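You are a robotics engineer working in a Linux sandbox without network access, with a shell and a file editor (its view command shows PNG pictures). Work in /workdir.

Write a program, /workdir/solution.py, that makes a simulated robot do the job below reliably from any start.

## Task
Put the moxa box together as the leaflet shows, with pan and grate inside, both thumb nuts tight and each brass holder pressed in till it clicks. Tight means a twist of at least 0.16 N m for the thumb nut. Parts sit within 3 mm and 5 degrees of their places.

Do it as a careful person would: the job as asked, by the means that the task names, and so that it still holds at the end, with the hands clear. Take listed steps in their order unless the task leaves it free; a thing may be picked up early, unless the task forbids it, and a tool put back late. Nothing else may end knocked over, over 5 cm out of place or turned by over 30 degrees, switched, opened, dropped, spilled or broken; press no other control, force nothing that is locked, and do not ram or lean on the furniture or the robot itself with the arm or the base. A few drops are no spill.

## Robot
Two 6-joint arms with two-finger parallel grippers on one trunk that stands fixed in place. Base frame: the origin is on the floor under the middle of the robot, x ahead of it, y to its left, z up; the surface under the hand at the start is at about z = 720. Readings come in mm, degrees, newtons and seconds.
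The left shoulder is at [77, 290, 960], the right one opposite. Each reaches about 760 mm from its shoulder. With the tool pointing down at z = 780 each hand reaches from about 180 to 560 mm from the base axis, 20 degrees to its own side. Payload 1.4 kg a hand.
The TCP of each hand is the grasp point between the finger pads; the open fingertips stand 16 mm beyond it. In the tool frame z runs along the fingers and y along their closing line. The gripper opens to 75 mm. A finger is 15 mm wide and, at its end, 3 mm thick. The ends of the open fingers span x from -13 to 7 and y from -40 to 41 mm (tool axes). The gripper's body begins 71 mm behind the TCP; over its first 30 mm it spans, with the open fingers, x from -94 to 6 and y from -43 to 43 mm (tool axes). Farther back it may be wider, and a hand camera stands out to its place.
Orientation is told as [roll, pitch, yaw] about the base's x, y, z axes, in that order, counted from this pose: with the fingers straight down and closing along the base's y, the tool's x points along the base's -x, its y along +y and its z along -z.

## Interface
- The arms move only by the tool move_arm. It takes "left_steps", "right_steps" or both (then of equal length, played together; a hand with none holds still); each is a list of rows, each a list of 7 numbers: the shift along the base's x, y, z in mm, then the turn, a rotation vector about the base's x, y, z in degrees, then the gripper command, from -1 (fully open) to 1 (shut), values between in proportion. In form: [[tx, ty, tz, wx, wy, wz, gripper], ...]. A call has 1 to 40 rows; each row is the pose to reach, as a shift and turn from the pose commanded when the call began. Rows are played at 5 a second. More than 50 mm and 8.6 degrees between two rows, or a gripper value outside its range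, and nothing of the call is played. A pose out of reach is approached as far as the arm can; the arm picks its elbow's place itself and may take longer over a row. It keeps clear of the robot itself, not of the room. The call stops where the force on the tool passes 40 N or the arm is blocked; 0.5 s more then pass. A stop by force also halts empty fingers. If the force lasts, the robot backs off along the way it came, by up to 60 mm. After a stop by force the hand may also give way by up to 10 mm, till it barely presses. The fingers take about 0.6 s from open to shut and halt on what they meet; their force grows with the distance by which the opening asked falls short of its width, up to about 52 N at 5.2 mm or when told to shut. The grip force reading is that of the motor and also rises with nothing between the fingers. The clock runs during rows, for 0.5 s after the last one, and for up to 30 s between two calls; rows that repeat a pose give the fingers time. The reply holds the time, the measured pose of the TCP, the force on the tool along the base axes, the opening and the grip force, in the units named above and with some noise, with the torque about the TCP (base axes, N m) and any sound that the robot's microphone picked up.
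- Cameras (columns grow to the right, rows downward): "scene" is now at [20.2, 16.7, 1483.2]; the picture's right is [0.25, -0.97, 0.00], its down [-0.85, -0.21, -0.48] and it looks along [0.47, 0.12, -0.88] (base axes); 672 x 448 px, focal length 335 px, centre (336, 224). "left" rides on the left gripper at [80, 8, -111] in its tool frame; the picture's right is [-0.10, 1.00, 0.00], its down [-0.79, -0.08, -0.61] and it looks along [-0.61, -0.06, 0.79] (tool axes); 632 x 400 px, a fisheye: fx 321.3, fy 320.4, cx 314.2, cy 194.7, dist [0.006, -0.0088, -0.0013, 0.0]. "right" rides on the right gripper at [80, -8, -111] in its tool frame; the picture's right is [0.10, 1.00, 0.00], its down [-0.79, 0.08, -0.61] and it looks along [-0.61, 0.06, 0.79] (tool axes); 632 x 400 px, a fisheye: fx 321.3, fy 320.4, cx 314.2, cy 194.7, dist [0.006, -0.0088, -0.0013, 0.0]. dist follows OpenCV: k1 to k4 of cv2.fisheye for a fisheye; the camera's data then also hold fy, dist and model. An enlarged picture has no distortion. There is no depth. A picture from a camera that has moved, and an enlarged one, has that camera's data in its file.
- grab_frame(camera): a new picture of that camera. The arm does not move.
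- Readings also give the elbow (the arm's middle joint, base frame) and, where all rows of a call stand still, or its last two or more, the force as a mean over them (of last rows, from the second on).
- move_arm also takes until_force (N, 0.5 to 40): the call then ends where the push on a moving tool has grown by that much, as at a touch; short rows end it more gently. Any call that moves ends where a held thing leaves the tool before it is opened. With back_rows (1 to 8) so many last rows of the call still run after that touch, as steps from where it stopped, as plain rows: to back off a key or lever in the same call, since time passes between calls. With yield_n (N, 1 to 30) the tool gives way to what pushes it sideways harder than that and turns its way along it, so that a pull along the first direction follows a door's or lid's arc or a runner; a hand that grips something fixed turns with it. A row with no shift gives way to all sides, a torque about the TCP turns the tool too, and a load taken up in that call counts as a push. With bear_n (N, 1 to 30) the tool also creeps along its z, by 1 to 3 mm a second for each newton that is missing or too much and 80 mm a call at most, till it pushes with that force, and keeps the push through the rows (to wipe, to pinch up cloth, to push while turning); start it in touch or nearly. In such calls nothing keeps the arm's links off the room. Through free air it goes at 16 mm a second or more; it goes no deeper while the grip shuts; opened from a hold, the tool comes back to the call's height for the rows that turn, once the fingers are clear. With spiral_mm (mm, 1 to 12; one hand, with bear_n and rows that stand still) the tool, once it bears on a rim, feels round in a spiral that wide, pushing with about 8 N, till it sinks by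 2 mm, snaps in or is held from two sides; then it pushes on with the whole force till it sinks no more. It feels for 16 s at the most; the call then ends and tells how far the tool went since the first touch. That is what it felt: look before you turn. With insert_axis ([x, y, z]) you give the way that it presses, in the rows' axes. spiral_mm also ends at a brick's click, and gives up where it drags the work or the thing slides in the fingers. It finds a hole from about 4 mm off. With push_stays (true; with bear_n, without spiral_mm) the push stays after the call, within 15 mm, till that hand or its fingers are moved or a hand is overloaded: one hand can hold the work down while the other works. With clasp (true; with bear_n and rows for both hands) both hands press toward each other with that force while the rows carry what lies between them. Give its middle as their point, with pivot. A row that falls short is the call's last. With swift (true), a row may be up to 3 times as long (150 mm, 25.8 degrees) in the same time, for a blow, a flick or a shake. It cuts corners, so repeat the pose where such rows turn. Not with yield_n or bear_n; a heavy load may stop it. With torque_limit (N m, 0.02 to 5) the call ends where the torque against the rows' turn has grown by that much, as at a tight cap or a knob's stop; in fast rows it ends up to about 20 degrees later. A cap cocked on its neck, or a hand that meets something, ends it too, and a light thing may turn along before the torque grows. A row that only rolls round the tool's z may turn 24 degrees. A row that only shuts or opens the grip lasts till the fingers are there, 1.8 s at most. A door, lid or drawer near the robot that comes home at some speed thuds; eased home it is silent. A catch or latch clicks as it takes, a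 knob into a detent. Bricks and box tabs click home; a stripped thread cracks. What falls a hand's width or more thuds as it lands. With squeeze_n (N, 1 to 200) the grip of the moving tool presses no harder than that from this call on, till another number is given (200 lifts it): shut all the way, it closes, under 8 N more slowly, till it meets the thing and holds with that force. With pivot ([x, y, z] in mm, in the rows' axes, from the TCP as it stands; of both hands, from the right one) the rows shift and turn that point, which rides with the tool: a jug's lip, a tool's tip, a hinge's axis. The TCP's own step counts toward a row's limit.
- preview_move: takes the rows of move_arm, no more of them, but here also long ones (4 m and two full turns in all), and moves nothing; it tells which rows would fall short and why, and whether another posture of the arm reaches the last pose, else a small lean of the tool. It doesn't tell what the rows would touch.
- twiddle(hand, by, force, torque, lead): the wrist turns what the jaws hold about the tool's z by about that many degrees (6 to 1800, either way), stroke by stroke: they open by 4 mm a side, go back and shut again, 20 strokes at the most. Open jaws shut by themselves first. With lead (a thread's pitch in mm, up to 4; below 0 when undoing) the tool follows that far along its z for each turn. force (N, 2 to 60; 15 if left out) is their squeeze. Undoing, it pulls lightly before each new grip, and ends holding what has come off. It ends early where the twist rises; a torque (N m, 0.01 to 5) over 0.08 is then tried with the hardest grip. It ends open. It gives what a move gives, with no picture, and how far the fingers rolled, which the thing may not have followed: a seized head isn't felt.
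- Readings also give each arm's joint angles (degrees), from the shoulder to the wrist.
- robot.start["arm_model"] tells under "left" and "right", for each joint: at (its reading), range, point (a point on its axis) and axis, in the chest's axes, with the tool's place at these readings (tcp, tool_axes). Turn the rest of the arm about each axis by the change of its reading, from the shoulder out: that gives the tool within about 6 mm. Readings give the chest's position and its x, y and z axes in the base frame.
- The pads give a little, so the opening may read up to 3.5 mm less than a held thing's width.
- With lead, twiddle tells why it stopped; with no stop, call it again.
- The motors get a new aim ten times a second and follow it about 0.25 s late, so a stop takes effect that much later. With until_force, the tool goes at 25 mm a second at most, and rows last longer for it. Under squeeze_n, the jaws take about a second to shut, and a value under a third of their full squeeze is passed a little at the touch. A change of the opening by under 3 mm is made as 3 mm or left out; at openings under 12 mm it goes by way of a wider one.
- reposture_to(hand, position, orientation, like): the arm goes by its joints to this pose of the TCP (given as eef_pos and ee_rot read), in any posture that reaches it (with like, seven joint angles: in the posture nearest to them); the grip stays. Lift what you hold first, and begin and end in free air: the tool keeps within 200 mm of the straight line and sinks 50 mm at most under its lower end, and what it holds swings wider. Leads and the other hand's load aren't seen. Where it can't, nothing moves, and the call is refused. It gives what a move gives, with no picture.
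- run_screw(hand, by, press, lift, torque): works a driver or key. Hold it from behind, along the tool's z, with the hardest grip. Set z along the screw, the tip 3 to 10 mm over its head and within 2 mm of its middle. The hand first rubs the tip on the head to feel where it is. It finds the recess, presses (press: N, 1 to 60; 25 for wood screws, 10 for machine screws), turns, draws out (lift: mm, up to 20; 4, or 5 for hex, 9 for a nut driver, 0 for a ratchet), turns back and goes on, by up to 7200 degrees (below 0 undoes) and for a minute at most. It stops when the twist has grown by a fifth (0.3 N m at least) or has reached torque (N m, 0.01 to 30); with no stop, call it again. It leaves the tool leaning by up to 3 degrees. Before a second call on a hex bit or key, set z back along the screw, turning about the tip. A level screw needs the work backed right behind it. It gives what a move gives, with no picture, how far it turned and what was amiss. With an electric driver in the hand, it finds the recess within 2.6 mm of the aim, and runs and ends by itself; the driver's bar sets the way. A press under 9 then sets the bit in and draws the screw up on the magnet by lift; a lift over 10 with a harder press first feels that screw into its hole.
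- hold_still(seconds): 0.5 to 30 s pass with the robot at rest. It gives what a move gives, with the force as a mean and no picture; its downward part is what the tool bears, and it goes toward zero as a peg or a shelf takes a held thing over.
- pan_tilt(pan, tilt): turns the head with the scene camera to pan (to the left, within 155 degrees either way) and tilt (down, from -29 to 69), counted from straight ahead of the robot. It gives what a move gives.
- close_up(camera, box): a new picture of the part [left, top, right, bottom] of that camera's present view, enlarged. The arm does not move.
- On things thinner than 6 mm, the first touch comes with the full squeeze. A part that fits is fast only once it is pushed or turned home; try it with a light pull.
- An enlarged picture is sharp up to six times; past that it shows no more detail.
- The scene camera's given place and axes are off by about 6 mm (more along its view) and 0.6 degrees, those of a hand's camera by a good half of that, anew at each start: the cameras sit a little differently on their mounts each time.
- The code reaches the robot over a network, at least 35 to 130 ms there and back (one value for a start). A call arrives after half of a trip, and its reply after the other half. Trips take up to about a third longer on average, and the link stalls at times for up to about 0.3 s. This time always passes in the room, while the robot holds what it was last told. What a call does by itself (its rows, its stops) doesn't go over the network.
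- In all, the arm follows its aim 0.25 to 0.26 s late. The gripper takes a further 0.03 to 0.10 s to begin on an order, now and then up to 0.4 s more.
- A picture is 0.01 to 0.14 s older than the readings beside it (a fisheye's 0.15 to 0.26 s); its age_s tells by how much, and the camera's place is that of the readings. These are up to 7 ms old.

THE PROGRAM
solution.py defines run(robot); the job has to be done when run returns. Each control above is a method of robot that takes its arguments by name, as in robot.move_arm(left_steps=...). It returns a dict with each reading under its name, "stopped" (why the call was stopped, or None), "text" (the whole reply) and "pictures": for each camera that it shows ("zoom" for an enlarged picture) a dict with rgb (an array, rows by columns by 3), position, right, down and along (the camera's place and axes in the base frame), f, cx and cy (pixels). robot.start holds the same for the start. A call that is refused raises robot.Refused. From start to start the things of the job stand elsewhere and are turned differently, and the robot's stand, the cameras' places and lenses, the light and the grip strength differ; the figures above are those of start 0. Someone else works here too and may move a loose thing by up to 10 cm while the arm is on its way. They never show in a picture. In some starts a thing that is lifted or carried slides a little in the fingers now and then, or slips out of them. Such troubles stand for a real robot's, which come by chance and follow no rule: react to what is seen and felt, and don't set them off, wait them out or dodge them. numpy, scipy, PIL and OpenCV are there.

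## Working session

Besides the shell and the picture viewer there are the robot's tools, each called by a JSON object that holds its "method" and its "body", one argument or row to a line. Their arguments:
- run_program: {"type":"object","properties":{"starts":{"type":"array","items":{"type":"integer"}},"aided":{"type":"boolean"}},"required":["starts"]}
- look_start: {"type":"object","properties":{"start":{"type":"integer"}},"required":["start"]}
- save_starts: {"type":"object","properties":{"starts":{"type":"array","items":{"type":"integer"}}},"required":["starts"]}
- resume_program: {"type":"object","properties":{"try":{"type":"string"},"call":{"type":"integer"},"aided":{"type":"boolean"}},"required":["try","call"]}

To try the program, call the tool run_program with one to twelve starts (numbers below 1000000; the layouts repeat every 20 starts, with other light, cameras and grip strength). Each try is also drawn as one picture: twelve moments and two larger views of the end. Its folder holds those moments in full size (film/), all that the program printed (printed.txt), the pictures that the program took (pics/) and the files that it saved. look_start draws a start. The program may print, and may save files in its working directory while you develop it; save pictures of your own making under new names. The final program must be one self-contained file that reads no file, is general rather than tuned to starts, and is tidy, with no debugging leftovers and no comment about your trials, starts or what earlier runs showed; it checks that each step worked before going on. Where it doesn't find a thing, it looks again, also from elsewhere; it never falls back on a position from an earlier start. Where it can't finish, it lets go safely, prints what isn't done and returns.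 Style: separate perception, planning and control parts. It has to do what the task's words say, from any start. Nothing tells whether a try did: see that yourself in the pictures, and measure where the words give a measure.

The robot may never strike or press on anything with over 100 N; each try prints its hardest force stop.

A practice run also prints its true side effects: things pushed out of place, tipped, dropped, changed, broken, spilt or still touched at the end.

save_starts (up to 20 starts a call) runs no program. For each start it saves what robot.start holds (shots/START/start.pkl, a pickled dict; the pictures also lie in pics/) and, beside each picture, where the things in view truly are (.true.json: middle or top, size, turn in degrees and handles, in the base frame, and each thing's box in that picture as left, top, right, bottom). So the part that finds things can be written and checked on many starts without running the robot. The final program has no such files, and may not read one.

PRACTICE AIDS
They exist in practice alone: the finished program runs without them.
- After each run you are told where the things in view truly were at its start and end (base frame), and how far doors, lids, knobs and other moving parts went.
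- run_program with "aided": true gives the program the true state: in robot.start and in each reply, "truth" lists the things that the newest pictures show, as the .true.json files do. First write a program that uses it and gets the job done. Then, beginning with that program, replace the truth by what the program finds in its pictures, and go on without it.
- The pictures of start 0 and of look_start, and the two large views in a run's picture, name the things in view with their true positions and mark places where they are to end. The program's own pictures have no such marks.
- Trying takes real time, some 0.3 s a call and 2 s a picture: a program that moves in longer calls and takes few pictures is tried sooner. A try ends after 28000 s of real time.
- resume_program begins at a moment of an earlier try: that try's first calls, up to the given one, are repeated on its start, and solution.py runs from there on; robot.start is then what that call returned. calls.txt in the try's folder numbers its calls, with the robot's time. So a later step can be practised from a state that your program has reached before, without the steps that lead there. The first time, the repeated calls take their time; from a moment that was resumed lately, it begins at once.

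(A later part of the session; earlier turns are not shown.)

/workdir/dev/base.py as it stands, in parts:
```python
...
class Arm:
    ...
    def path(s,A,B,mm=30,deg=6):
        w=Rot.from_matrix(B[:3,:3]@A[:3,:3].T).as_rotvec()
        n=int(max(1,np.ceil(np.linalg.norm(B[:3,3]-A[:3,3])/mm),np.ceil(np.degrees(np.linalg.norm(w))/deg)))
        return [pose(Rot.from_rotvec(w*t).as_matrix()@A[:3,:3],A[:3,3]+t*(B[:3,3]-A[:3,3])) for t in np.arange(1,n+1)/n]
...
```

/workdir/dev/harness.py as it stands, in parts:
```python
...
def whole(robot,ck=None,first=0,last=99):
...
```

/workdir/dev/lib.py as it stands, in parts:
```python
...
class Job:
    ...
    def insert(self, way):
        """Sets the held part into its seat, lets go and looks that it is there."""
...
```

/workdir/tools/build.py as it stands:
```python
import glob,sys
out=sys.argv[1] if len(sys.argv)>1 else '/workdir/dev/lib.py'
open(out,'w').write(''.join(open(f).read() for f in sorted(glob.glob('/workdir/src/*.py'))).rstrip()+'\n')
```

```bash
cd /workdir && cat src/60_control.py src/65_skills.py src/45_inspect.py
```

```text
# ======================================================================================
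# Control: one arm
# ======================================================================================

class Mishap(Exception):
    """A step didn't work; the job looks again and goes on from what it then finds."""


class Arm:
    """Moves an arm to true poses, allowing for its soft, sticky joints."""
    FRICTION = rad([0.1, 0.3, 0.13, 0.2, 0.15, 0.1])        # how far each joint stays behind its command
    EASE = (1, 0.8, 0.6, 0.45, 0.33, 0.24, 0.16, 0.1, 0.05, 0.02, 0)

    def __init__(self, robot, side):
        self.robot, self.side, self.linkage = robot, side, Linkage(side)
        self.read(robot.start)
        self.commanded, self.opening = self.joints, self.width
        self.adrift = False         # a stop leaves the robot's command unknown by some millimetres
        self.lag = np.zeros(6)      # the command less the reading, at the end of a descent
        self.sounds = ""
        self.setbacks = []          # tool poses at which the present step has failed before
        self.grip = self.held = None        # how it holds a part, and that part in the tool's axes
        self.model = Calibration(self.linkage,
                                 inv(self.linkage.tool(self.joints)) @ View(robot.start["pictures"][side]).given)
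        self.camera = HandCamera(robot, self)

    def read(self, reply):
        R = Rotation.from_euler("xyz", reply[self.side + "_ee_rot"], degrees=True).as_matrix() @ DOWN
        self.joints = self.linkage.solve(pose(R, reply[self.side + "_eef_pos"]))
        self.width, self.reply = reply[self.side + "_width"], reply

    def twist(self, about):
        """The torque with which the tool turns something clockwise about an upright axis, in N m."""
        force, torque = self.reply[self.side + "_contact_force"], self.reply[self.side + "_wrist_torque"]
        return torque[2] + np.cross(self.tool[:3, 3] - about, force)[2] / 1000

    @property
    def tool(self):
        return self.model.tool(self.joints)

    @property
    def load(self):
        """The held part, where it now is."""
        return self.held and self.held.at(self.tool @ self.held.pose)

    def play(self, path, opening=None, **options):
        """Commands rows of joints. Returns why the robot stopped them, or None."""
        self.opening = self.opening if opening is None else min(opening, OPEN)
        path = [q for a, b in zip([self.commanded, *path], path) for q in in_short_steps(self, a, b)]
        for first in range(0, len(path), 40):
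            origin, chunk = self.linkage.tool(self.commanded), path[first:first + 40]
            steps = [step_between(origin, self.linkage.tool(q), origin[:3, 3]) for q in chunk]
            rows = [[*map(float, np.r_[step[:3], deg(step[3:]), 1 - 2 * self.opening / OPEN])] for step in steps]
            try:
                self.read(self.robot.move_arm(**{self.side + "_steps": rows}, **options))
            except self.robot.Refused as refusal:
                return str(refusal)
            stopped = self.reply["stopped"] or ("out of reach" if "out of reach" in self.reply["text"] else None)
            self.commanded = self.joints if stopped else chunk[-1]
            self.sounds += str(self.reply.get("heard") or "")
            if stopped:
                self.adrift = True
                return stopped
        return None

    def run(self, path, opening=None, **options):
        """Plays rows that nothing should stop."""
        stopped = self.play(path, opening, **options)
        if stopped:
            raise Mishap(f"the {self.side} arm was stopped: {stopped}")

    def resume(self):
        """After a stop, and in free air: gives the robot a command that is known again."""
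        if self.adrift:
            T = self.linkage.tool(self.commanded)
            angles = Rotation.from_matrix(T[:3, :3] @ DOWN).as_euler("xyz", degrees=True)
            try:
                self.read(self.robot.reposture_to(hand=self.side, position=T[:3, 3].tolist(),
                                                  orientation=angles.tolist(),
                                                  like=self.reply[self.side + "_joint angles"]))
                self.adrift = False
            except self.robot.Refused:
                self.commanded = self.joints

    def through(self, corners, speed=1.0):
        """Rows from the present command through these joints."""
        corners = [self.commanded, *corners]
        return [q for a, b in zip(corners, corners[1:]) if norm(b - a) > 1e-4 for q in ramp(self, a, b, speed)]

    def command(self, T):
        """The command that brings the tool down to a true pose."""
        q = self.model.joints(T)
        if q is None:
            raise Mishap(f"a pose is out of the {self.side} arm's reach")
        if self.held:
            q = self.pushing(q, apply(T, self.held.middle), np.r_[WEIGHTS[self.held.shape] * UP, 0, 0, 0])
        return q + self.lag

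    def travel(self, T, bodies, opening=None):
        """Goes to a pose by a clear path, and comes to rest."""
        width = max(self.width, opening or 0)
        path = self.through(route(self, self.command(T) - self.lag, width, bodies))
        self.run([*path, *[path[-1] if path else self.commanded] * 2], opening)

    def rise(self, by):
        """Goes straight up from where the tool is, slowly at first."""
        start, height = self.joints, self.tool[2, 3]
        kept = (self.commanded - start) * [1, 0, 0, 0, 1, 1]
        steps = [step for step in (3, 7, 12, 18, 26, 36, 48, 63, 80, 100) if step < by - 2]
        path = itertools.accumulate((*steps, by, by), lambda q, step: lifted(self, q, height + step), initial=start)
        self.run(self.through([start + kept])[:-1] + [q + kept for q in path])

    def settle(self, T, point, bodies, tolerance=0.6, tries=3):
        """Eases down on a pose from just above it, till a point that rides with the tool is true."""
        lead = run_up(self, self.command(T) - self.lag, bodies)
        self.lag = -np.sign(lead) * self.FRICTION
        for _ in range(tries):
            goal = self.command(T)
            self.run(self.through([goal + lead], 0.5) + [goal + share * lead for share in self.EASE])
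            error = step_between(self.tool, T, point)
            if max(norm(error[:2]), abs(error[2]) / 2, 60 * norm(error[3:])) < tolerance:
                break
            miss = self.model.joints(T) - self.joints
            self.lag = np.clip(self.lag + miss - 0.5 * miss.clip(-rad(0.4), rad(0.4)), -rad(3), rad(3))
        return error

    def descend(self, T, depth, step=3.0):
        """Rows that go straight down from a pose."""
        count = int(np.ceil(depth / step))
        return [self.command(shifted(T, -UP * depth * (k + 1) / count)) for k in range(count)]

    def pushing(self, q, point, wrench):
        """The command that makes the tool push and twist (N, N mm) at a point, where it is held at q."""
        return q + self.linkage.jacobian(q, point).T @ wrench / self.linkage.STIFFNESS

    def shut(self, squeeze):
        self.run([self.commanded] * (3 if squeeze > 100 else 6), 0.0, squeeze_n=squeeze)

    def open(self, opening):
        self.held = self.grip = None
        self.run([self.commanded] * 3, opening)

    def close_on(self, shape, grip, hold):
        """Notes a part that lay at hold (tool axes) before the pads took it into their middle."""
        axis = hold[:3, 2]
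        on_pads = hold[:3, 3] + axis * (((0, 0, 9) - hold[:3, 3]) @ axis)
        hold = shifted(turned(hold, rot_between(axis, unit(axis * [1, 0, 1])), on_pads), -on_pads * [0, 1, 0])
        self.grip, self.held = replace(grip, hold=hold), Body(shape, hold)
        self.check_grip()

    def hold(self, part):
        """Notes where the held part was seen."""
        self.held = part.at(inv(self.tool) @ part.pose)
        self.grip = replace(self.grip, hold=self.held.pose)

    @contextlib.contextmanager
    def trying(self, T):
        """Notes a tool pose as a setback if what is done there fails."""
        try:
            yield
        except Mishap:
            self.setbacks.append(T)
            raise

    def spans(self, handle):
        """Whether the fingers are as far apart as they are on a handle; their pads give a little."""
        return -4.5 < self.width - handle.width < 2.5

    def check_grip(self):
        if not self.spans(self.grip.handle):
            raise Mishap(f"the {self.held.shape.name} isn't in the fingers as it should be")


# ======================================================================================
# Control: taking, setting down and seating parts
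# ======================================================================================

def look(scene, arm):
    """Takes a picture with a hand's camera, and learns from it where the hand is."""
    whole = arm.camera.frame()
    arm.camera.learn_pose([whole], scene, arm.load)
    return whole


def close_in(scene, arm, T, clear):
    """Brings the open fingers down on either side of a part, from some height over a pose."""
    above = shifted(T, UP * clear)
    arm.settle(above, above[:3, 3], scene.bodies(), 1.0)
    arm.run([*arm.descend(above, clear, 4), arm.command(T)])
    miss = arm.tool[:3, 3] - T[:3, 3]
    if norm(miss[:2]) > 4 or miss[2] > 5:
        raise Mishap(f"the {arm.side} fingers met something on their way down")
    if abs(miss[2]) > 1.5:
        arm.run([arm.command(shifted(T, -UP * miss[2]))] * 2)


def hover(scene, way):
    """Goes to where the hand's camera sees a part and the open fingers are over it; returns the picture."""
    way.arm.travel(shifted(way.pick.tool, UP * (tips_clear(way.pick.tool, way.part) + 28)), scene.bodies(), way.pick.width)
    return look(scene, way.arm)


def take(scene, way):
    """Picks a loose part up as planned, after a close look at it. Returns the tool's pose at the pick."""
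    arm, grip = way.arm, way.grip
    part = find_again(scene, arm.camera, hover(scene, way), way.part)
    del scene.loose[way.part]
    if not part:
        scene.phantoms.append(way.part)
        raise Mishap(f"the {way.part.shape.name} isn't where it was")
    scene.loose[part] = CONFIRMED
    if way.seat and scene.sits_in(way.seat, part):
        raise Mishap(f"the {part.shape.name} is in its seat already")
    T = grip.tool(part, grip.spin_of(part, way.pick.tool))
    change = step_between(way.pick.tool, T, T[:3, 3])
    if norm(change[:3]) > 12 or norm(change[3:]) > rad(15) or hand_gaps(T, way.pick.width, scene.bodies()).min() < 0:
        raise Mishap(f"the {part.shape.name} lies otherwise than it seemed")
    close_in(scene, arm, T, tips_clear(T, part))
    hold = inv(arm.tool) @ part.pose
    del scene.loose[part]
    arm.shut(grip.handle.squeeze)
    arm.close_on(part.shape, grip, hold)
    return T


def measure_held(scene, arm, *with_it):
    """Looks how the part sits in the hand; returns the views, which show the other bodies too."""
    whole = look(scene, arm)
    part = see_held(scene, arm.camera, [whole], 4)
    if part:
        arm.hold(part)
    views = close_views(arm.camera, whole, arm.load, *with_it)
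    part = see_held(scene, arm.camera, views, 2)
    if not part:
        raise Mishap(f"the {arm.held.shape.name} doesn't show in the hand")
    arm.hold(part)
    return views


def aim(scene, arm, seat, near):
    """The tool's pose at which the held part is in its seat."""
    goal = scene.goal(seat)
    if arm.grip.handle.flipped:
        goal = goal.at(goal.pose @ end_over_end(goal.shape))
    spin = arm.grip.spin_of(goal, near)
    return arm.grip.tool(goal, spin if goal.shape.round else np.pi * round(spin / np.pi))


FEELS = 16                      # how often the mouth of a seat is felt for
DRIFT = 1.2                     # a descending hand runs so much farther out than one at rest


def enter(scene, arm, seat, near):
    """Brings the held part down into its seat; where it lands on the rim, it tries a little aside."""
    arm.travel(shifted(aim(scene, arm, seat, near), UP * seat.hover), scene.bodies())
    arm.check_grip()
    misses, drift = [], DRIFT * unit((near[:3, 3] - arm.linkage.base) * [1, 1, 0])
    for k in range(FEELS):
        if k % 4 == 0:
            measure_held(scene, arm, scene.goal(seat))
        home, feel = aim(scene, arm, seat, near), next_feel(misses)
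        foot = apply(inv(home), scene.goal(seat, seat.proud).pose[:3, 3])
        above = shifted(home, feel - drift + UP * (seat.depth + 4))
        arm.settle(above, apply(above, foot), scene.bodies(), *((1.0, 2) if k else (0.6, 3)))
        short = lower(arm, shifted(home, feel - drift + UP * seat.proud), seat.depth - seat.proud)
        arm.check_grip()
        if short < -3.5 and seat.shape is STICK:
            raise Mishap("the moxa stick has swung aside in the fingers")
        if short < 2.5:
            return
        misses.append((apply(arm.tool, foot) - apply(home, foot)) * [1, 1, 0])
        drift += 0.4 * (misses[-1] - feel).clip(-2, 2)
        arm.rise(max(above[2, 3] - arm.tool[2, 3], 4) + (18 if k % 4 == 3 else 6))
    raise Mishap(f"the {seat.shape.name} doesn't go in")


def lower(arm, T, rim=0.0):
    """Goes straight down to a pose, in stages, till the held part rests; returns how far short it stays.

    Once the part is past a rim, at some height over the pose, it may be pushed harder.
    """
    aimed_at = arm.tool[2, 3] - T[2, 3]
    while aimed_at > -6:
        stage = min(13, aimed_at + 6)
        arm.run(arm.descend(shifted(T, UP * aimed_at), stage, 2.2))
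        aimed_at, short = aimed_at - stage, arm.tool[2, 3] - T[2, 3]
        if short > aimed_at + (5.5 if short > max(rim - 4, 2.5) else 12):
            break
    return arm.tool[2, 3] - T[2, 3]


def let_go(arm, width, rise):
    """Eases the arm, opens the fingers a little from a width and goes straight up."""
    arm.run(arm.through([arm.joints]))
    arm.open(width + 2 * RELEASE_GAP)
    arm.rise(rise)


def look_at_seat(scene, arm, seat):
    """The part in or at a seat as it shows from over it, and from higher up if it seems amiss; or None."""
    seen = see_seated(scene, arm.camera, look(scene, arm), seat)
    if not seen or not scene.sits_in(seat, seen):
        arm.rise(25)
        seen = see_seated(scene, arm.camera, look(scene, arm), seat)
    return seen


def set_down(scene, arm, T):
    """Leaves the held part on what is under it, with the tool about at a pose."""
    arm.travel(shifted(T, UP * (55 if arm.held.shape is STICK else 30)), scene.bodies())
    above = shifted(T, UP * 8)
    arm.settle(above, above[:3, 3], scene.bodies(), 2.0, 2)
    lower(arm, T)
    let_go(arm, arm.grip.handle.width, max(tips_clear(arm.tool, arm.load), 15) + 25)


def stage(scene, way):
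    """Sets the held part down on the board, from where it is easier to take."""
    arm, planned = way.arm, way.part.at(way.drop.tool @ way.grip.hold)
    arm.travel(shifted(way.drop.tool, UP * 30), scene.bodies())
    arm.check_grip()
    measure_held(scene, arm)
    lowest = apply(way.drop.tool, arm.held.skin)[:, 2].min()
    set_down(scene, arm, shifted(way.drop.tool, UP * (planned.skin[:, 2].min() - lowest)))


# ======================================================================================
# Control: pressing a holder in, and tightening a nut
# ======================================================================================

PRESSES = (21, 26, 30, 33)
LIGHT_SQUEEZE = 17              # the pads then slip on a nut before its thread comes to harm
SEATED_TWIST, LEAST_TWIST, FIRM_TWIST = 0.13, 0.24, 0.30        # N m


def press(arm, point):
    """Presses the holder in the fingers straight down, harder each time; returns whether it is fast.

    That shows in its click or, where none was heard, in that it bears a light pull.
    """
    rest, T = arm.joints, arm.tool

    def clicked():
        return "snap" in arm.sounds or "click" in arm.sounds

    for force in PRESSES:
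        hard = arm.pushing(rest, point, np.r_[-force * UP, 0, 0, 0])
        if clicked() or arm.play([*arm.through([hard], 0.6), hard, hard, *ramp(arm, hard, rest, 0.8)]):
            break
    if clicked():
        return True
    arm.rise(11)
    came_up = arm.tool[2, 3] - T[2, 3]
    arm.run(arm.descend(shifted(T, UP * 11), 14))
    return came_up < 4 and force == PRESSES[-1]


def round_nut(way, angles, push=0.0):
    """Rows that turn the hand clockwise about a nut's axis, by these angles from where a stroke begins."""
    arm, about = way.arm, way.part.middle
    return [arm.pushing(arm.command(turned(way.pick.tool, rot_z(-angle), about)), about, np.r_[-push * UP, 0, 0, 0])
            for angle in angles]


def twist_firmly(way, sweep):
    """Twists a nut in small steps with the full grip. Returns whether it is tight, and how far the hand turned."""
    most = 0.0
    way.arm.shut(200)
    for angle in np.arange(rad(3), min(sweep, rad(45)), rad(3)):
        way.arm.run(round_nut(way, [angle] * 4))
        most = max(most, way.arm.twist(way.part.middle))
        if most > FIRM_TWIST or angle > rad(14) and most < 0.09:
            break
    return most > LEAST_TWIST, angle


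def tighten(way, sweep):
    """Runs a nut down its stud, stroke by stroke, and tightens it; the open fingers are round it."""
    arm, seat, bearing = way.arm, way.seat, None
    for _ in range(int(2 * np.pi * (seat.proud / PITCH + 2) / sweep) + 4):
        tight, angle = twist_firmly(way, sweep) if bearing or not seat.proud else (False, 0.0)
        if tight:
            return
        arm.shut(LIGHT_SQUEEZE)
        if not arm.spans(way.grip.handle):
            raise Mishap("the thumb nut isn't between the fingers")
        stroke = np.linspace(angle, sweep, 2 + int((sweep - angle) / rad(7.5)))
        limit = {"torque_limit": SEATED_TWIST} if seat.proud < 0.6 * PITCH else {}
        bearing = arm.play(round_nut(way, stroke, 2.0), **limit)
        if bearing and "torque" not in bearing:
            raise Mishap(f"the {arm.side} arm was stopped: {bearing}")
        angle = wrap(way.grip.spin_of(way.part, way.pick.tool) - way.grip.spin_of(way.part, arm.tool))
        seat.turned += angle
        back = round_nut(way, np.linspace(angle, 0, 2 + int(abs(angle) / rad(7.5))))
        arm.run([*arm.through(back[:1]), back[0], *back, back[-1]], way.pick.width)
        if arm.adrift:
            arm.commanded = (arm.commanded + arm.joints + arm.lag) / 2
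    raise Mishap("the thumb nut doesn't come tight")


# ======================================================================================
# Perception: a close look with a hand's camera
# ======================================================================================

def close_views(camera, whole, *bodies):
    """The view that shows some bodies best: an enlarged one where they are small enough."""
    points = np.vstack([body.skin for body in bodies])
    fits = np.ptp(whole.project(points), axis=0).max() < 0.6 * whole.size[1]
    return [camera.zoom(whole, points, 3)] if fits else [whole]


def find_again(scene, camera, whole, body):
    """A loose part as it shows from close by, or None where it isn't about where it was."""
    views, others = close_views(camera, whole, body), scene.bodies(body)

    def fitted(guess):
        shaky = 5 if guess.shape in PLATES and guess.tilt > 0.03 else 0.3
        return fit_body(views, guess, others, resting_doubt(guess, 3) + spreads([0, 0, 0.8], [shaky, shaky, 0]), 5)

    fits = [fitted(body)]
    if not scene.stand_of(body):
        fits.append(fitted(identify(scene, views, [body], body)[1]))
        rivals = [] if body.shape in PLATES else guesses(scene, body.shape, whole.eye,
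                                                         apply(body.pose, mark_of(body.shape)), None, body)
        fits += [fitted(identify(scene, views, rivals, body)[1])] if rivals else []
    fit = max(zip((0.02, 0.04, 0), fits), key=lambda pair: pair[0] + merit(pair[1]))[1]
    return body.at(fit.pose) if fit.match > 0.35 and fit.count > 20 else None


def see_seated(scene, camera, whole, seat):
    """The part in or at a seat as it shows, or None."""
    body = scene.goal(seat, seat.proud)
    fit = fit_body(close_views(camera, whole, body), body, scene.bodies(seat.part), spreads([1, 1, 3], 1.5), 6)
    return body.at(fit.pose) if fit.match > 0.4 and fit.count > 15 else None


def see_held(scene, camera, views, slip):
    """The part in a hand as it shows, or None; it may have slid by about so many mm and degrees."""
    arm = camera.arm
    part, R = arm.load, arm.tool[:3, :3]
    pads = np.eye(6)
    pads[:3, :3] = pads[3:, 3:] = R
    pads[:3, 3:] = np.cross(R.T, part.middle - apply(arm.tool, (0, 0, 9))).T
    doubt = pads @ spreads([slip, 0.4, slip], [0.7, 2 * slip, 0.7]) @ pads.T
    doubt[3:, 3:] += np.outer(part.axis, part.axis) * rad(slip) ** 2
    fit = fit_body(views, part, scene.bodies(), doubt, 2.5 * slip + 0.03 * part.shape.radius, 4)
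    return part.at(fit.pose) if fit.match > 0.4 and fit.count > 12 else None
```

```bash
cd /workdir && cat src/50_planning.py
```

```text
# ======================================================================================
# Planning: grips
# ======================================================================================

@dataclass(frozen=True)
class Handle:
    """A round stretch of a part that the pads can bear on, in heights above the end that is down."""
    width: float
    low: float
    high: float
    tips: tuple                 # how far down the fingertips may go
    squeeze: float = 200        # no limit
    flipped: bool = False       # whether the part's top is the end that is down


HANDLES = {PAN: [Handle(16, 2, 18, (6,))], GRATE: [Handle(16, 4, 18, (7,))], LID: [Handle(22, 10, 36, (15,))],
           NUT: [Handle(24.6, 0, 16, (3.5, 8)), Handle(24.6, 2, 18, (3.5, 8), flipped=True)],
           HOLDER: [Handle(31, 18, 32, (20.5, 15)), Handle(24, 14, 31, (17,), flipped=True)],
           STICK: [Handle(18, 0, 90, (62,), 12), Handle(18, 0, 90, (62,), 12, flipped=True)]}
PAD_POINTS = [(-1, 0, 9), (1, 0, 13)]       # where a part's axis may cross the pads (tool axes)
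APPROACH_GAP, RELEASE_GAP = 6.0, 4.0        # between an open finger and the part
SPINS = rad(np.arange(0, 360, 15))


@dataclass(eq=False)
class Grip:
    """A way to hold a part."""
    handle: Handle
    hold: np.ndarray            # the part's pose in the tool's axes
    lean: float                 # between the fingers and the part's axis, in degrees
    cost: float

    def tool(self, part, spin=0.0):
        """The tool's pose at a part, turned about the part's axis."""
        return part.pose @ pose(rot_z(spin)) @ inv(self.hold)

    def spin_of(self, part, T):
        """The spin that brings the tool nearest to a pose."""
        R = part.pose[:3, :3].T @ T[:3, :3] @ self.hold[:3, :3]
        return np.arctan2(R[1, 0] - R[0, 1], R[0, 0] + R[1, 1])


def end_over_end(shape):
    return pose(rot_y(np.pi), UP * shape.height)


@functools.cache
def grips(shape):
    """The grips that have the fingers on either side of a part's axis, with enough of it on the pads."""
    found, widest = [], 115 if shape is HOLDER else 90 if shape.round else 70
    for handle, pad, lean in itertools.product(HANDLES[shape], PAD_POINTS, range(-widest, widest + 1, 5)):
        R = aimed(0, rad(lean))
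        end_up = end_over_end(shape) if handle.flipped else np.eye(4)
        for tips in handle.tips:
            drop = -((np.array([(7, 0, 16), (-5, 0, 16)]) - pad) @ R[2]).min()
            T = pose(R, UP * (tips + drop) - R @ pad)
            x, _, z = apply(inv(T), np.outer(np.arange(handle.low, handle.high, 0.5), UP)).T
            bearing = 0.5 * np.sum((x < 6) & (z < 15) & (z > -5) & (x > z - 19.5))
            hold = inv(end_up @ T)
            if bearing >= 4 and Body(shape, hold).distance(hand_balls(handle.width + 1)[0]).min() > 0:
                found.append(Grip(handle, hold, lean, 0.12 * max(0, 10 - bearing) + 0.012 * abs(lean - 25)))
    return found


# ======================================================================================
# Planning: room and reach
# ======================================================================================

def gaps(points, radii, bodies):
    """How near some balls come to each body that is anywhere near them."""
    middle = points.mean(0)
    reach = norm(points - middle, axis=1).max() + np.max(radii) + 30
    return np.array([np.min(body.distance(points) - radii) for body in bodies if body.distance(middle) < reach] + [99])


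def hand_gaps(T, width, bodies):
    centres, radii = hand_balls(round(width))
    return gaps(apply(T, centres), radii, bodies)


def crowding(T, width, bodies):
    """The cost of how near the hand comes to things."""
    room = hand_gaps(T, width, bodies)
    return np.inf if room.min() < 1.2 else 0.1 * np.maximum(8 - room, 0).sum()


def strain(arm, T, rise):
    """The cost of an arm's posture at a tool pose, which it has to leave by rising."""
    q = arm.model.rough_joints(T)
    slack = arm.linkage.slack(q)
    if slack > rad(2):
        risen = arm.model.rough_joints(shifted(T, UP * rise))
        slack = min(slack, arm.linkage.slack(risen) + rad(4))
    if slack <= rad(2) or T[0, 3] < 400 and min(arm.linkage.room(q), arm.linkage.room(risen)) < 8:
        return np.inf
    shyness = sum(2 * np.exp(-(norm(T[:3, 3] - S[:3, 3]) / 30) ** 2 - (norm(T[:3, :3] - S[:3, :3]) / 0.5) ** 2)
                  for S in arm.setbacks)
    return 3 * max(0, 1 - slack / rad(25)) ** 2 + 0.25 * (q[4] ** 2 + q[5] ** 2 / 2) + shyness


def cheapest(options, further_cost):
    """The best of (cost, choice) pairs, where a further cost is slow to work out; or (inf, None)."""
    best = (np.inf, None)
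    for cost, choice in sorted(options, key=lambda option: option[0]):
        if cost >= best[0]:
            break
        best = min(best, (cost + further_cost(choice), choice), key=lambda option: option[0])
    return best


@dataclass(eq=False)
class Stop:
    """A pose of the hand at which it takes or leaves a part."""
    tool: np.ndarray
    cost: float
    width: float
    obstacles: list

    def crowding(self):
        return crowding(self.tool, self.width, self.obstacles)


def stops(arm, grip, part, spins, gap, rise, obstacles):
    """The poses in reach at which the hand has a part in a grip, by the index of their spin."""
    tools = [grip.tool(part, spin) for spin in spins]
    costs = [strain(arm, T, rise) if T[2, 2] < -0.3 else np.inf for T in tools]
    return {k: Stop(T, cost, grip.handle.width + 2 * gap, [part, *obstacles])
            for k, (T, cost) in enumerate(zip(tools, costs)) if cost < np.inf}


def pick_stops(scene, arm, grip, part):
    levelled_y = part.at(pose(rot_z(heading(part.axis)) @ rot_y(part.tilt), part.pose[:3, 3]))
    return stops(arm, grip, levelled_y if part.shape.round else part, SPINS, APPROACH_GAP, 50, scene.bodies(part))


def seat_stops(scene, arm, grip, seat, spins, *but):
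    goal = scene.goal(seat)
    if grip.handle.flipped:
        goal = goal.at(goal.pose @ end_over_end(goal.shape))
    return stops(arm, grip, goal, spins, RELEASE_GAP, seat.hover, scene.bodies(*but))


# ======================================================================================
# Planning: which arm takes a part, how, and where to
# ======================================================================================

SHARED = np.array([400.0, 30, TABLE_HEIGHT])        # both arms reach round here with ease


@dataclass(eq=False)
class Transfer:
    """An arm takes a part to a seat or, with no seat, to where it is easier to take."""
    arm: "Arm"
    part: Body
    grip: Grip
    pick: Stop
    drop: Stop
    seat: Seat = None

    def crowding(self):
        return self.pick.crowding if self.pick.crowding == np.inf else self.pick.crowding + self.drop.crowding


def transfers(scene, arms, part, drops_of, seat=None):
    """All pairs of a pick and a drop, with their costs; a plate has to keep its heading or turn half round."""
    for arm, grip in itertools.product(arms, grips(part.shape)):
        picks = pick_stops(scene, arm, grip, part)
        for (k, drop), (i, pick) in itertools.product(drops_of(arm, grip) if picks else [], picks.items()):
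            if part.shape.round or (i - k) % (len(SPINS) // 2) == 0:
                yield grip.cost + pick.cost + 1.5 * drop.cost, Transfer(arm, part, grip, pick, drop, seat)


def to_seat(scene, arms, part, seat):
    """The best transfer that brings a part to a seat in one go, with its cost."""
    def drops_of(arm, grip):
        usable = grip.lean >= 10 and (part.shape is STICK or not grip.handle.flipped)
        return seat_stops(scene, arm, grip, seat, SPINS, part).items() if usable else []

    return cheapest(transfers(scene, arms, part, drops_of, seat), Transfer.crowding)


def free_spots(scene, part):
    """The part as it would stand on free places of the board: where both arms reach, and near each."""
    others = scene.bodies(part, scene.booth, scene.board)
    spots = [part.at(scene.pose @ pose(at=(x, y, 14))) for x in (-120, -90, -60) for y in range(-390, 391, 30)]
    free = [spot for spot in spots if scene.board.distance(spot.skin * [1, 1, 0] + UP * spot.pose[2, 3]).max() < 5
            and gaps(spot.skin, 0, others).min() > (20 if part.shape in PLATES else 35)]
    anchors = SHARED + [(0, 0, 0), (0, 70, 0), (-100, -270, 0), (-100, 230, 0)] if free else []
    return list(dict.fromkeys(min(free, key=lambda spot: norm(spot.middle - anchor)) for anchor in anchors))


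def righting_cost(scene, arms, part):
    """How hard it is to take a lying part so that it can then be stood up."""
    steep = [grip for grip in grips(part.shape) if grip.lean in (-45, 55) and not grip.handle.flipped]
    return min((stop.cost + stop.crowding + (grip.lean < 0) for arm, grip in itertools.product(arms, steep)
                for stop in stops(arm, grip, part, [0.0, np.pi], APPROACH_GAP, 50, scene.bodies()).values()), default=6)


def to_board(scene, arms, part):
    """The best transfer that sets a part down on the board, as near to upright as the hand can turn it."""
    spots, others = free_spots(scene, part), scene.bodies(part)
    tilts = {0: 0, 9: 0.3, 18: 0.9, 81: 3, 95: 3.2, 108: 3.5, 180: 7} | ({27: 1.3} if part.shape is NUT else {})

    @functools.cache
    def laid(spot, azimuth, tilt):
        R = rot_z(rad(azimuth)) @ rot_y(rad(tilt))
        return rested(scene, part.at(pose(R, spot.middle - R @ part.shape.middle)), part)

    @functools.cache
    def what_follows(spot, azimuth, tilt):
        if 45 < abs(tilt) < 135:
            return min(righting_cost(scene, arms, laid(spot, azimuth, np.sign(tilt) * 85)), 6)
        return norm(spot.middle - SHARED) / 150

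    def tilted_drops(arm, grip):
        for tilt in [sign * tilt for tilt in tilts for sign in (1, -1)[:1 + (0 < tilt < 180)]]:
            lean = wrap(grip.lean - tilt + 180 * grip.handle.flipped, 360)
            for spot, azimuth in itertools.product(spots, range(0, 360, 30)) if -36 < lean < 46 else []:
                for stop in stops(arm, grip, laid(spot, azimuth, tilt), [0.0], RELEASE_GAP, 50, others).values():
                    stop.cost += tilts[abs(tilt)] + what_follows(spot, azimuth, tilt)
                    yield 0, stop

    def flat_drops(arm, grip):
        return [item for spot in spots for item in stops(arm, grip, spot, SPINS, RELEASE_GAP, 50, others).items()]

    return cheapest(transfers(scene, arms, part, tilted_drops if part.shape.round else flat_drops), Transfer.crowding)


def to_stand(scene, arms, stick):
    """The best transfer that brings a stick to the empty stand that is handiest, and handier than its own."""
    for stand in sorted(scene.stands, key=lambda stand: -stand.middle[1]):
        if stand is scene.stand_of(stick):
            break
        if all(scene.stand_of(other) is not stand for other in scene.loose):
            cost, way = to_seat(scene, arms, stick, Seat(STICK, apply(inv(scene.box.pose), stand.pose[:3, 3]), 18))
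            if way:
                return cost, way
    return np.inf, None


def next_transfer(scene, arms, seat):
    """What to do next to fill a seat, or None where no part can be taken."""
    def awkwardness(part):
        return 4 * (scene.loose[part] < SURE) + round(part.tilt / 1.2) + norm(part.middle - arms[0].linkage.base) / 500

    for part in sorted((part for part in scene.loose if part.shape is seat.shape), key=awkwardness):
        _, direct = to_seat(scene, arms, part, seat)
        if direct and direct.grip.cost + direct.pick.cost + direct.pick.crowding < 3:
            return direct
        at_ease = part.shape.round and part.tilt < 0.2 and norm((part.middle - SHARED)[:2]) < 100
        _, detour = (0, None) if direct and at_ease else (to_stand if part.shape is STICK else to_board)(scene, arms, part)
        if direct and (not detour or detour.pick.cost + detour.pick.crowding > direct.pick.cost + direct.pick.crowding - 1.5):
            return direct
        if detour:
            return detour
    return None


def to_finish(scene, arms, seat):
    """The best way to take hold of a part that is in its seat, or None."""
    options = [(grip.cost + stop.cost, Transfer(arm, seat.part, grip, stop, stop, seat))
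               for arm, grip in itertools.product(arms, grips(seat.shape)) if grip.lean >= 10 and not grip.handle.flipped
               for stop in pick_stops(scene, arm, grip, seat.part).values()]
    return cheapest(options, Transfer.crowding)[1]


def to_turn(scene, arms, seat):
    """The hold on a nut from which the hand can turn it farthest, clockwise, and that angle; or (None, 0)."""
    nut, pace = scene.goal(seat, 1.5), rad(7.5)
    spins, best = np.arange(np.pi, -np.pi, -pace), (0, None, 0)
    for arm, grip in itertools.product(arms, grips(NUT)):
        if 15 <= grip.lean <= 45 and not grip.handle.flipped:
            found = stops(arm, grip, nut, spins, APPROACH_GAP, 50, scene.bodies(seat.part))
            free = [k for k, stop in found.items() if stop.cost < 2.3 and stop.crowding < 2.5]
            run = max(np.split(free, np.flatnonzero(np.diff(free) > 1) + 1), key=len)
            run = run[max(0, len(run) - 21) // 2:][:21]
            worth = len(run) - 8 * grip.cost
            if len(run) > 4 and worth > best[0]:
                best = (worth, Transfer(arm, nut, grip, found[run[0]], found[run[-1]], seat), pace * (len(run) - 1))
    return best[1:]


# ======================================================================================
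# Planning: paths
# ======================================================================================

def ramp(arm, a, b, speed=1.0):
    """Joint rows from a to b that start and end gently; speed is a share of the fastest."""
    probes = [arm.linkage.tool(a + t * (b - a)) for t in np.linspace(0, 1, 7)]
    steps = np.array([step_between(A, B, A[:3, 3]) for A, B in zip(probes, probes[1:])])
    rows = 6 * max(norm(steps[:, :3], axis=1).max() / 45, norm(steps[:, 3:], axis=1).max() / rad(8)) / speed
    pace = np.ones(int(np.ceil(rows)) + 1)
    pace[[0, -1]] = 0.5
    return [a + t * (b - a) for t in np.cumsum(pace) / pace.sum()]


def in_short_steps(arm, a, b):
    """Joint rows after a up to b: b alone, unless that is a longer step than the robot takes."""
    A = arm.linkage.tool(a)
    step = step_between(A, arm.linkage.tool(b), A[:3, 3])
    if norm(step[:3]) < 49 and norm(step[3:]) < rad(8.5):
        return [b]
    return in_short_steps(arm, a, (a + b) / 2) + in_short_steps(arm, (a + b) / 2, b)


def next_feel(misses):
    """Where to try next, from where a seat is thought to be, after the part has landed on its rim at these."""
    spots = np.array(list(itertools.product(np.arange(-4, 4.1, 0.5), repeat=2)))
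    odds = (1 + (spots ** 2).sum(1) / 8) ** -3
    for miss in misses:
        odds *= 1 - 0.85 * np.exp(-((spots - miss[:2]) ** 2).sum(1) / 1.8)
    return np.r_[spots[odds.argmax()], 0]


def room_at(arm, q, width, bodies):
    """How far the hand, and what it holds, are from the nearest thing."""
    T = arm.model.tool(q)
    room = min(hand_gaps(T, width, bodies).min(), arm.linkage.room(q) + 20)
    return min(room, gaps(apply(T, arm.held.skin), 0, bodies).min()) if arm.held else room


def lifted(arm, q, height):
    """The joints with the tool raised to a height, and drawn in where the arm's reach ends."""
    T = arm.model.tool(q)
    inward = unit((arm.linkage.base - T[:3, 3]) * [1, 1, 0])
    for back in range(0, 121, 15):
        raised_q = arm.model.joints(shifted(T, UP * max(height - T[2, 3], 0) + back * inward))
        if arm.linkage.slack(raised_q) > rad(-4):
            return raised_q
    return q


def route(arm, goal, width, bodies):
    """The corners of the lowest clear path to some joints, or of the clearest."""
    start, best = arm.joints, (-np.inf, None)
    wanted = min(22, *(room_at(arm, q, width, bodies) - 3 for q in (start, goal)))
    lowest = min(arm.model.tool(q)[2, 3] for q in (start, goal))
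    for height in lowest + np.arange(0, 280, 30):
        corners = [start, lifted(arm, start, height), lifted(arm, goal, height), goal]
        room = np.inf
        for leg, (a, b) in enumerate(zip(corners, corners[1:])):
            for t in spread(norm(b - a), 0.04):
                needed = wanted if leg != 1 else min(22, wanted + 100 * norm(b - a) * min(t, 1 - t))
                room = min(room, room_at(arm, a + t * (b - a), width, bodies) - needed)
        best = max(best, (room, corners[1:]), key=lambda option: option[0])
        if room >= 0:
            break
    return best[1]


def run_up(arm, q, bodies):
    """From how far off each joint sets out for the last stretch, so that it comes from one side."""
    T = arm.linkage.tool(q)
    up = np.linalg.lstsq(arm.linkage.jacobian(q, T[:3, 3]), [0, 0, 12, 0, 0, 0], rcond=None)[0]
    size = np.clip(abs(up), rad(1.1), rad(8))

    def cost(lead):
        room = room_at(arm, q + lead, arm.width, bodies)
        return norm(arm.linkage.tool(q + lead)[:2, 3] - T[:2, 3]) + 4 * max(0, 10 - room)

    return min((size * [a, *np.where(up[1:4] < 0, -1, 1), b, 1] for a in (1, -1) for b in (1, -1)), key=cost)


def parking(board_y, side):
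    """Where a hand waits, out of the other's way and of the head's view."""
    azimuth, y = (20, board_y + 330) if side == "left" else (-10, board_y - 490)
    return pose(aimed(rad(azimuth), rad(10)), (230, y, 1030))


def lookouts(scene, arm):
    """Poses from which a hand's camera sees its side of the table, and past the box."""
    side = arm.linkage.outward
    poses = [pose(aimed(rad(side * azimuth), rad(lean)), apply(scene.pose, (x, side * y - 100 * (side < 0), 230)))
             for x, y, azimuth, lean in ((-60, 250, 0, 35), (-110, 40, -15, 20), (90, 170, -25, 50), (90, 50, -10, 45))]
    return [T for T in poses if strain(arm, T, 0) < np.inf]


def tips_clear(T, part):
    """How far the hand has to rise from a pose for its fingertips to be over a part."""
    near = part.skin[norm((part.skin - T[:3, 3])[:, :2], axis=1) < 35]
    return near[:, 2].max() + 3 - apply(T, [(7, 0, 16), (-5, 0, 16)])[:, 2].min()
```

```bash
cd /workdir && cat dev/harness.py && cat > solution.py <<'EOF'
import sys; sys.path.insert(0,'/workdir/dev')
import harness as H
def run(robot): H.whole(robot)
EOF
python3 tools/build.py && df -h /workdir | tail -1 && du -sh runs
```

```text
"""dev only: logging, overlays, checkpoints"""
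import sys,os,time,pickle,io,traceback; sys.path.insert(0,'/workdir/dev')
import lib
from util import *
class Spy:
    def __init__(s,robot,n0=0):
        s.r=robot;s.n=n0;s.start=robot.start;s.Refused=robot.Refused;s.truth=[];s.t=robot.start.get('time',0);s.log=open('calls.log','w')
    def __getattr__(s,name):
        f=getattr(s.r,name)
        def g(**k):
            r=f(**k);s.n+=1;s.t=r.get('time',s.t)
            if r.get('truth'): s.truth=r['truth']['things'] if isinstance(r['truth'],dict) else r['truth']
            h='left' if 'left_steps' in k else 'right' if 'right_steps' in k else None
            if h:
                txt=[l for l in r['text'].split('\n') if l.strip() and not l.startswith(('left_','right_','time','chest','head pan','left joints','right joints'))]
                print(s.n,f't{s.t:.1f}',h,len(k[h+'_steps']),{a:b for a,b in k.items() if 'steps' not in a},r[h+'_eef_pos'],r[h+'_ee_rot'],'F',r[h+'_contact_force'],'M',r[h+'_wrist_torque'],'w',r[h+'_width'],r[h+'_finger_force'],r['stopped'] or '',*txt,file=s.log,flush=True)
            else: print(s.n,name,k,file=s.log,flush=True)
            return r
        return g
SPY=None;JOB=None;K=[0]
def say(*a):
    print(f'[{SPY.n} t{SPY.t:.0f}]',*a,flush=True);print('#',*a,file=SPY.log,flush=True)
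def true_err(b):
    key=b.shape.name.split()[-1];tr=SPY.truth
    bd=[t for t in tr if t['name'].endswith('board')]
    if bd: JOB.y0=bd[0]['centre'][1]
    c=[t for t in tr if t['name'].split()[-1]==key]
    if not c or not hasattr(JOB,'y0'): return '?'
    W=pose(at=(488,JOB.y0,720))@inv(JOB.scene.pose);p=apply(W,b.middle);t=min(c,key=lambda t:norm(p-t['centre']))
    return f"err{(p-t['centre']).round(1)} tilt {deg(b.tilt):.1f}/{t['tilt']} yaw {deg(heading((W@b.pose)[:3,0]))-90:.1f}/{t['yaw']}"
def true_of(b):
    key=b.shape.name.split()[-1];c=[t for t in SPY.truth if t['name'].split()[-1]==key]
    if not c or not hasattr(JOB,'y0'): return None
    W=JOB.scene.pose@inv(pose(at=(488,JOB.y0,720)));t=min(c,key=lambda t:norm(b.middle-apply(W,t['centre'])));return apply(W,t['centre']),t['tilt']
def keep(tag,views,*rest):
    import copy;os.makedirs('fits',exist_ok=True);vs=[]
    for v in views:
        v=copy.copy(v);v.rgb=cv2.imencode('.png',v.rgb.astype(np.uint8))[1];v.hidden=cv2.imencode('.png',v.hidden)[1];v.tones=None;vs.append(v)
    P(open(f'fits/{SPY.n:04d}_{K[0]}_{tag}.pkl','wb')).dump((vs,*rest))
def unkeep(f):
    vs,*rest=U(open(f,'rb')).load()
    for v in vs: v.rgb=cv2.imdecode(v.rgb,1).astype(np.float32);v.hidden=cv2.imdecode(v.hidden,0);v.tones=cv2.GaussianBlur(v.rgb@TONES,(0,0),0.7)
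    return (vs,*rest)
def snap(view,bodies,others,tag):
    K[0]+=1;os.makedirs('ov',exist_ok=True)
    draw(view,bodies,others,k=1 if not view.fisheye else 2,name=f'ov/{SPY.n:04d}_{K[0]}_{tag}.jpg')
def wrap_(obj,name,after):
    f=getattr(obj,name);f=getattr(f,'orig',f)
    def g(*a,**k):
        r=f(*a,**k);after(r,*a,**k);return r
    g.orig=f;setattr(obj,name,g)
LAST={}
def install():
    def fb(r,views,body,others,*a,**k): LAST.update(fit=r,views=views,body=body,others=others,args=a)
    wrap_(lib,'fit_body',fb)
    def shown(tag):
        def after(r,*a,**k):
            f=LAST['fit'];b=LAST['body'].at(f.pose);d=step_between(LAST['body'].pose,f.pose,b.middle)
            say(tag,b.shape.name,'OK' if r else 'FAIL',f'm{f.match:.2f} n{f.count:.0f} moved',d[:3].round(1),deg(d[3:]).round(1),true_err(b))
            snap(LAST['views'][0],[b],LAST['others'],tag);keep(tag,LAST['views'],LAST['body'],LAST['others'],LAST['args'],true_of(b))
        return after
    wrap_(lib,'find_again',shown('find'));wrap_(lib,'see_held',shown('held'));wrap_(lib,'see_seated',shown('seated'))
    wrap_(lib.Arm,'settle',lambda r,arm,*a,**k:say('settle',r[:3].round(1),deg(r[3:]).round(1),'lag',deg(arm.lag).round(1)))
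    wrap_(lib.HandCamera,'learn_pose',lambda r,cam,views,scene,held=None:(say('pose',r,'rest',cam.model.state[22:25].round(1),deg(cam.model.state[25:]).round(2)),r or snap(views[0],scene.fixtures,scene.bodies(*scene.fixtures),'pose')))
    from u14 import show
    lib.print=lambda *a:say('MISHAP',*a)
    wrap_(lib,'lower',lambda r,arm,T,*a:say('lower short',round(r,1),(T[:2,3]-arm.tool[:2,3]).round(1)))
    wrap_(lib,'next_feel',lambda r,m:m and say('missed',m[-1][:2].round(1),'next',r[:2]))
    wrap_(lib,'still_there',lambda r,sc,v,b,l:(not r or b in sc.seated) and say('still',r,b.shape.name,b.middle.round(),round(LAST['fit'].match,2)))
    wrap_(lib,'press',lambda r,arm,p:say('press',r,arm.width))
    wrap_(lib,'twist_firmly',lambda r,way,sw:say('firm',r[0],round(deg(r[1])),round(way.arm.twist(way.part.middle),2)))
    wrap_(lib,'to_turn',lambda r,*a:say('TURN',r[0] and show(r[0]),round(deg(r[1]))))
    wrap_(lib,'survey',lambda r,sc,h:say('survey',len(sc.loose),[f'{b.shape.name[-4:]}{b.middle[:2].round()}t{deg(b.tilt):.0f}:{m:.2f}' for b,m in sc.loose.items() if m<lib.SURE]))
    wrap_(lib.Job,'fill',lambda r,job,seat:(say('FILLED' if r else 'GAVE UP',seat.shape.name),save(str(job.scene.seats.index(seat)))))
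    wrap_(lib,'next_transfer',lambda r,*a:say('PLAN',show(r) if r else None))
NAMES={id(v):k for k,v in vars(lib).items() if isinstance(v,(lib.Shape,))}
class P(pickle.Pickler):
    def persistent_id(s,o): return 'robot' if o is SPY else NAMES.get(id(o))
class U(pickle.Unpickler):
    def persistent_load(s,k): return SPY if k=='robot' else getattr(lib,k)
def save(tag,*extra):
    for a in JOB.arms: a.reply={k:v for k,v in a.reply.items() if k!='pictures'}
    P(open(f'ck_{SPY.n}_{tag}.pkl','wb')).dump((JOB,SPY.n,extra));say('CHECKPOINT',tag)
def whole(robot,ck=None,first=0,last=99):
    job,_=begin(robot,ck)
    try:
        if not ck: job.get_bearings();save('b')
        if all(job.fill(s) for s in job.scene.seats[first:last] if not s.done) and last==99: say('LAST LOOK',job.last_look())
        job.withdraw()
        say('RESULT',[int(s.done) for s in job.scene.seats])
    except Exception: say('CRASH',traceback.format_exc())
    print(' '*1400)
def begin(robot,ck=None):
    global SPY,JOB
    SPY=Spy(robot);install()
    if ck:
        JOB,SPY.n,extra=U(open('/workdir/runs/'+ck,'rb')).load()
        if not hasattr(JOB,'amiss'):
            JOB.amiss=False
            for a in JOB.arms: a.setbacks=[]
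            for s in JOB.scene.seats:
                s.fast=s.__dict__.pop('done') and s.shape in (NUT,HOLDER);s.turned=0.
                if s.shape is STICK: s.place=(0,0,5);s.depth=27
        return JOB,extra
    JOB=lib.Job(SPY);return JOB,()
/dev/vda        252G  3.6G   78G   5% /
1.4G	runs
```

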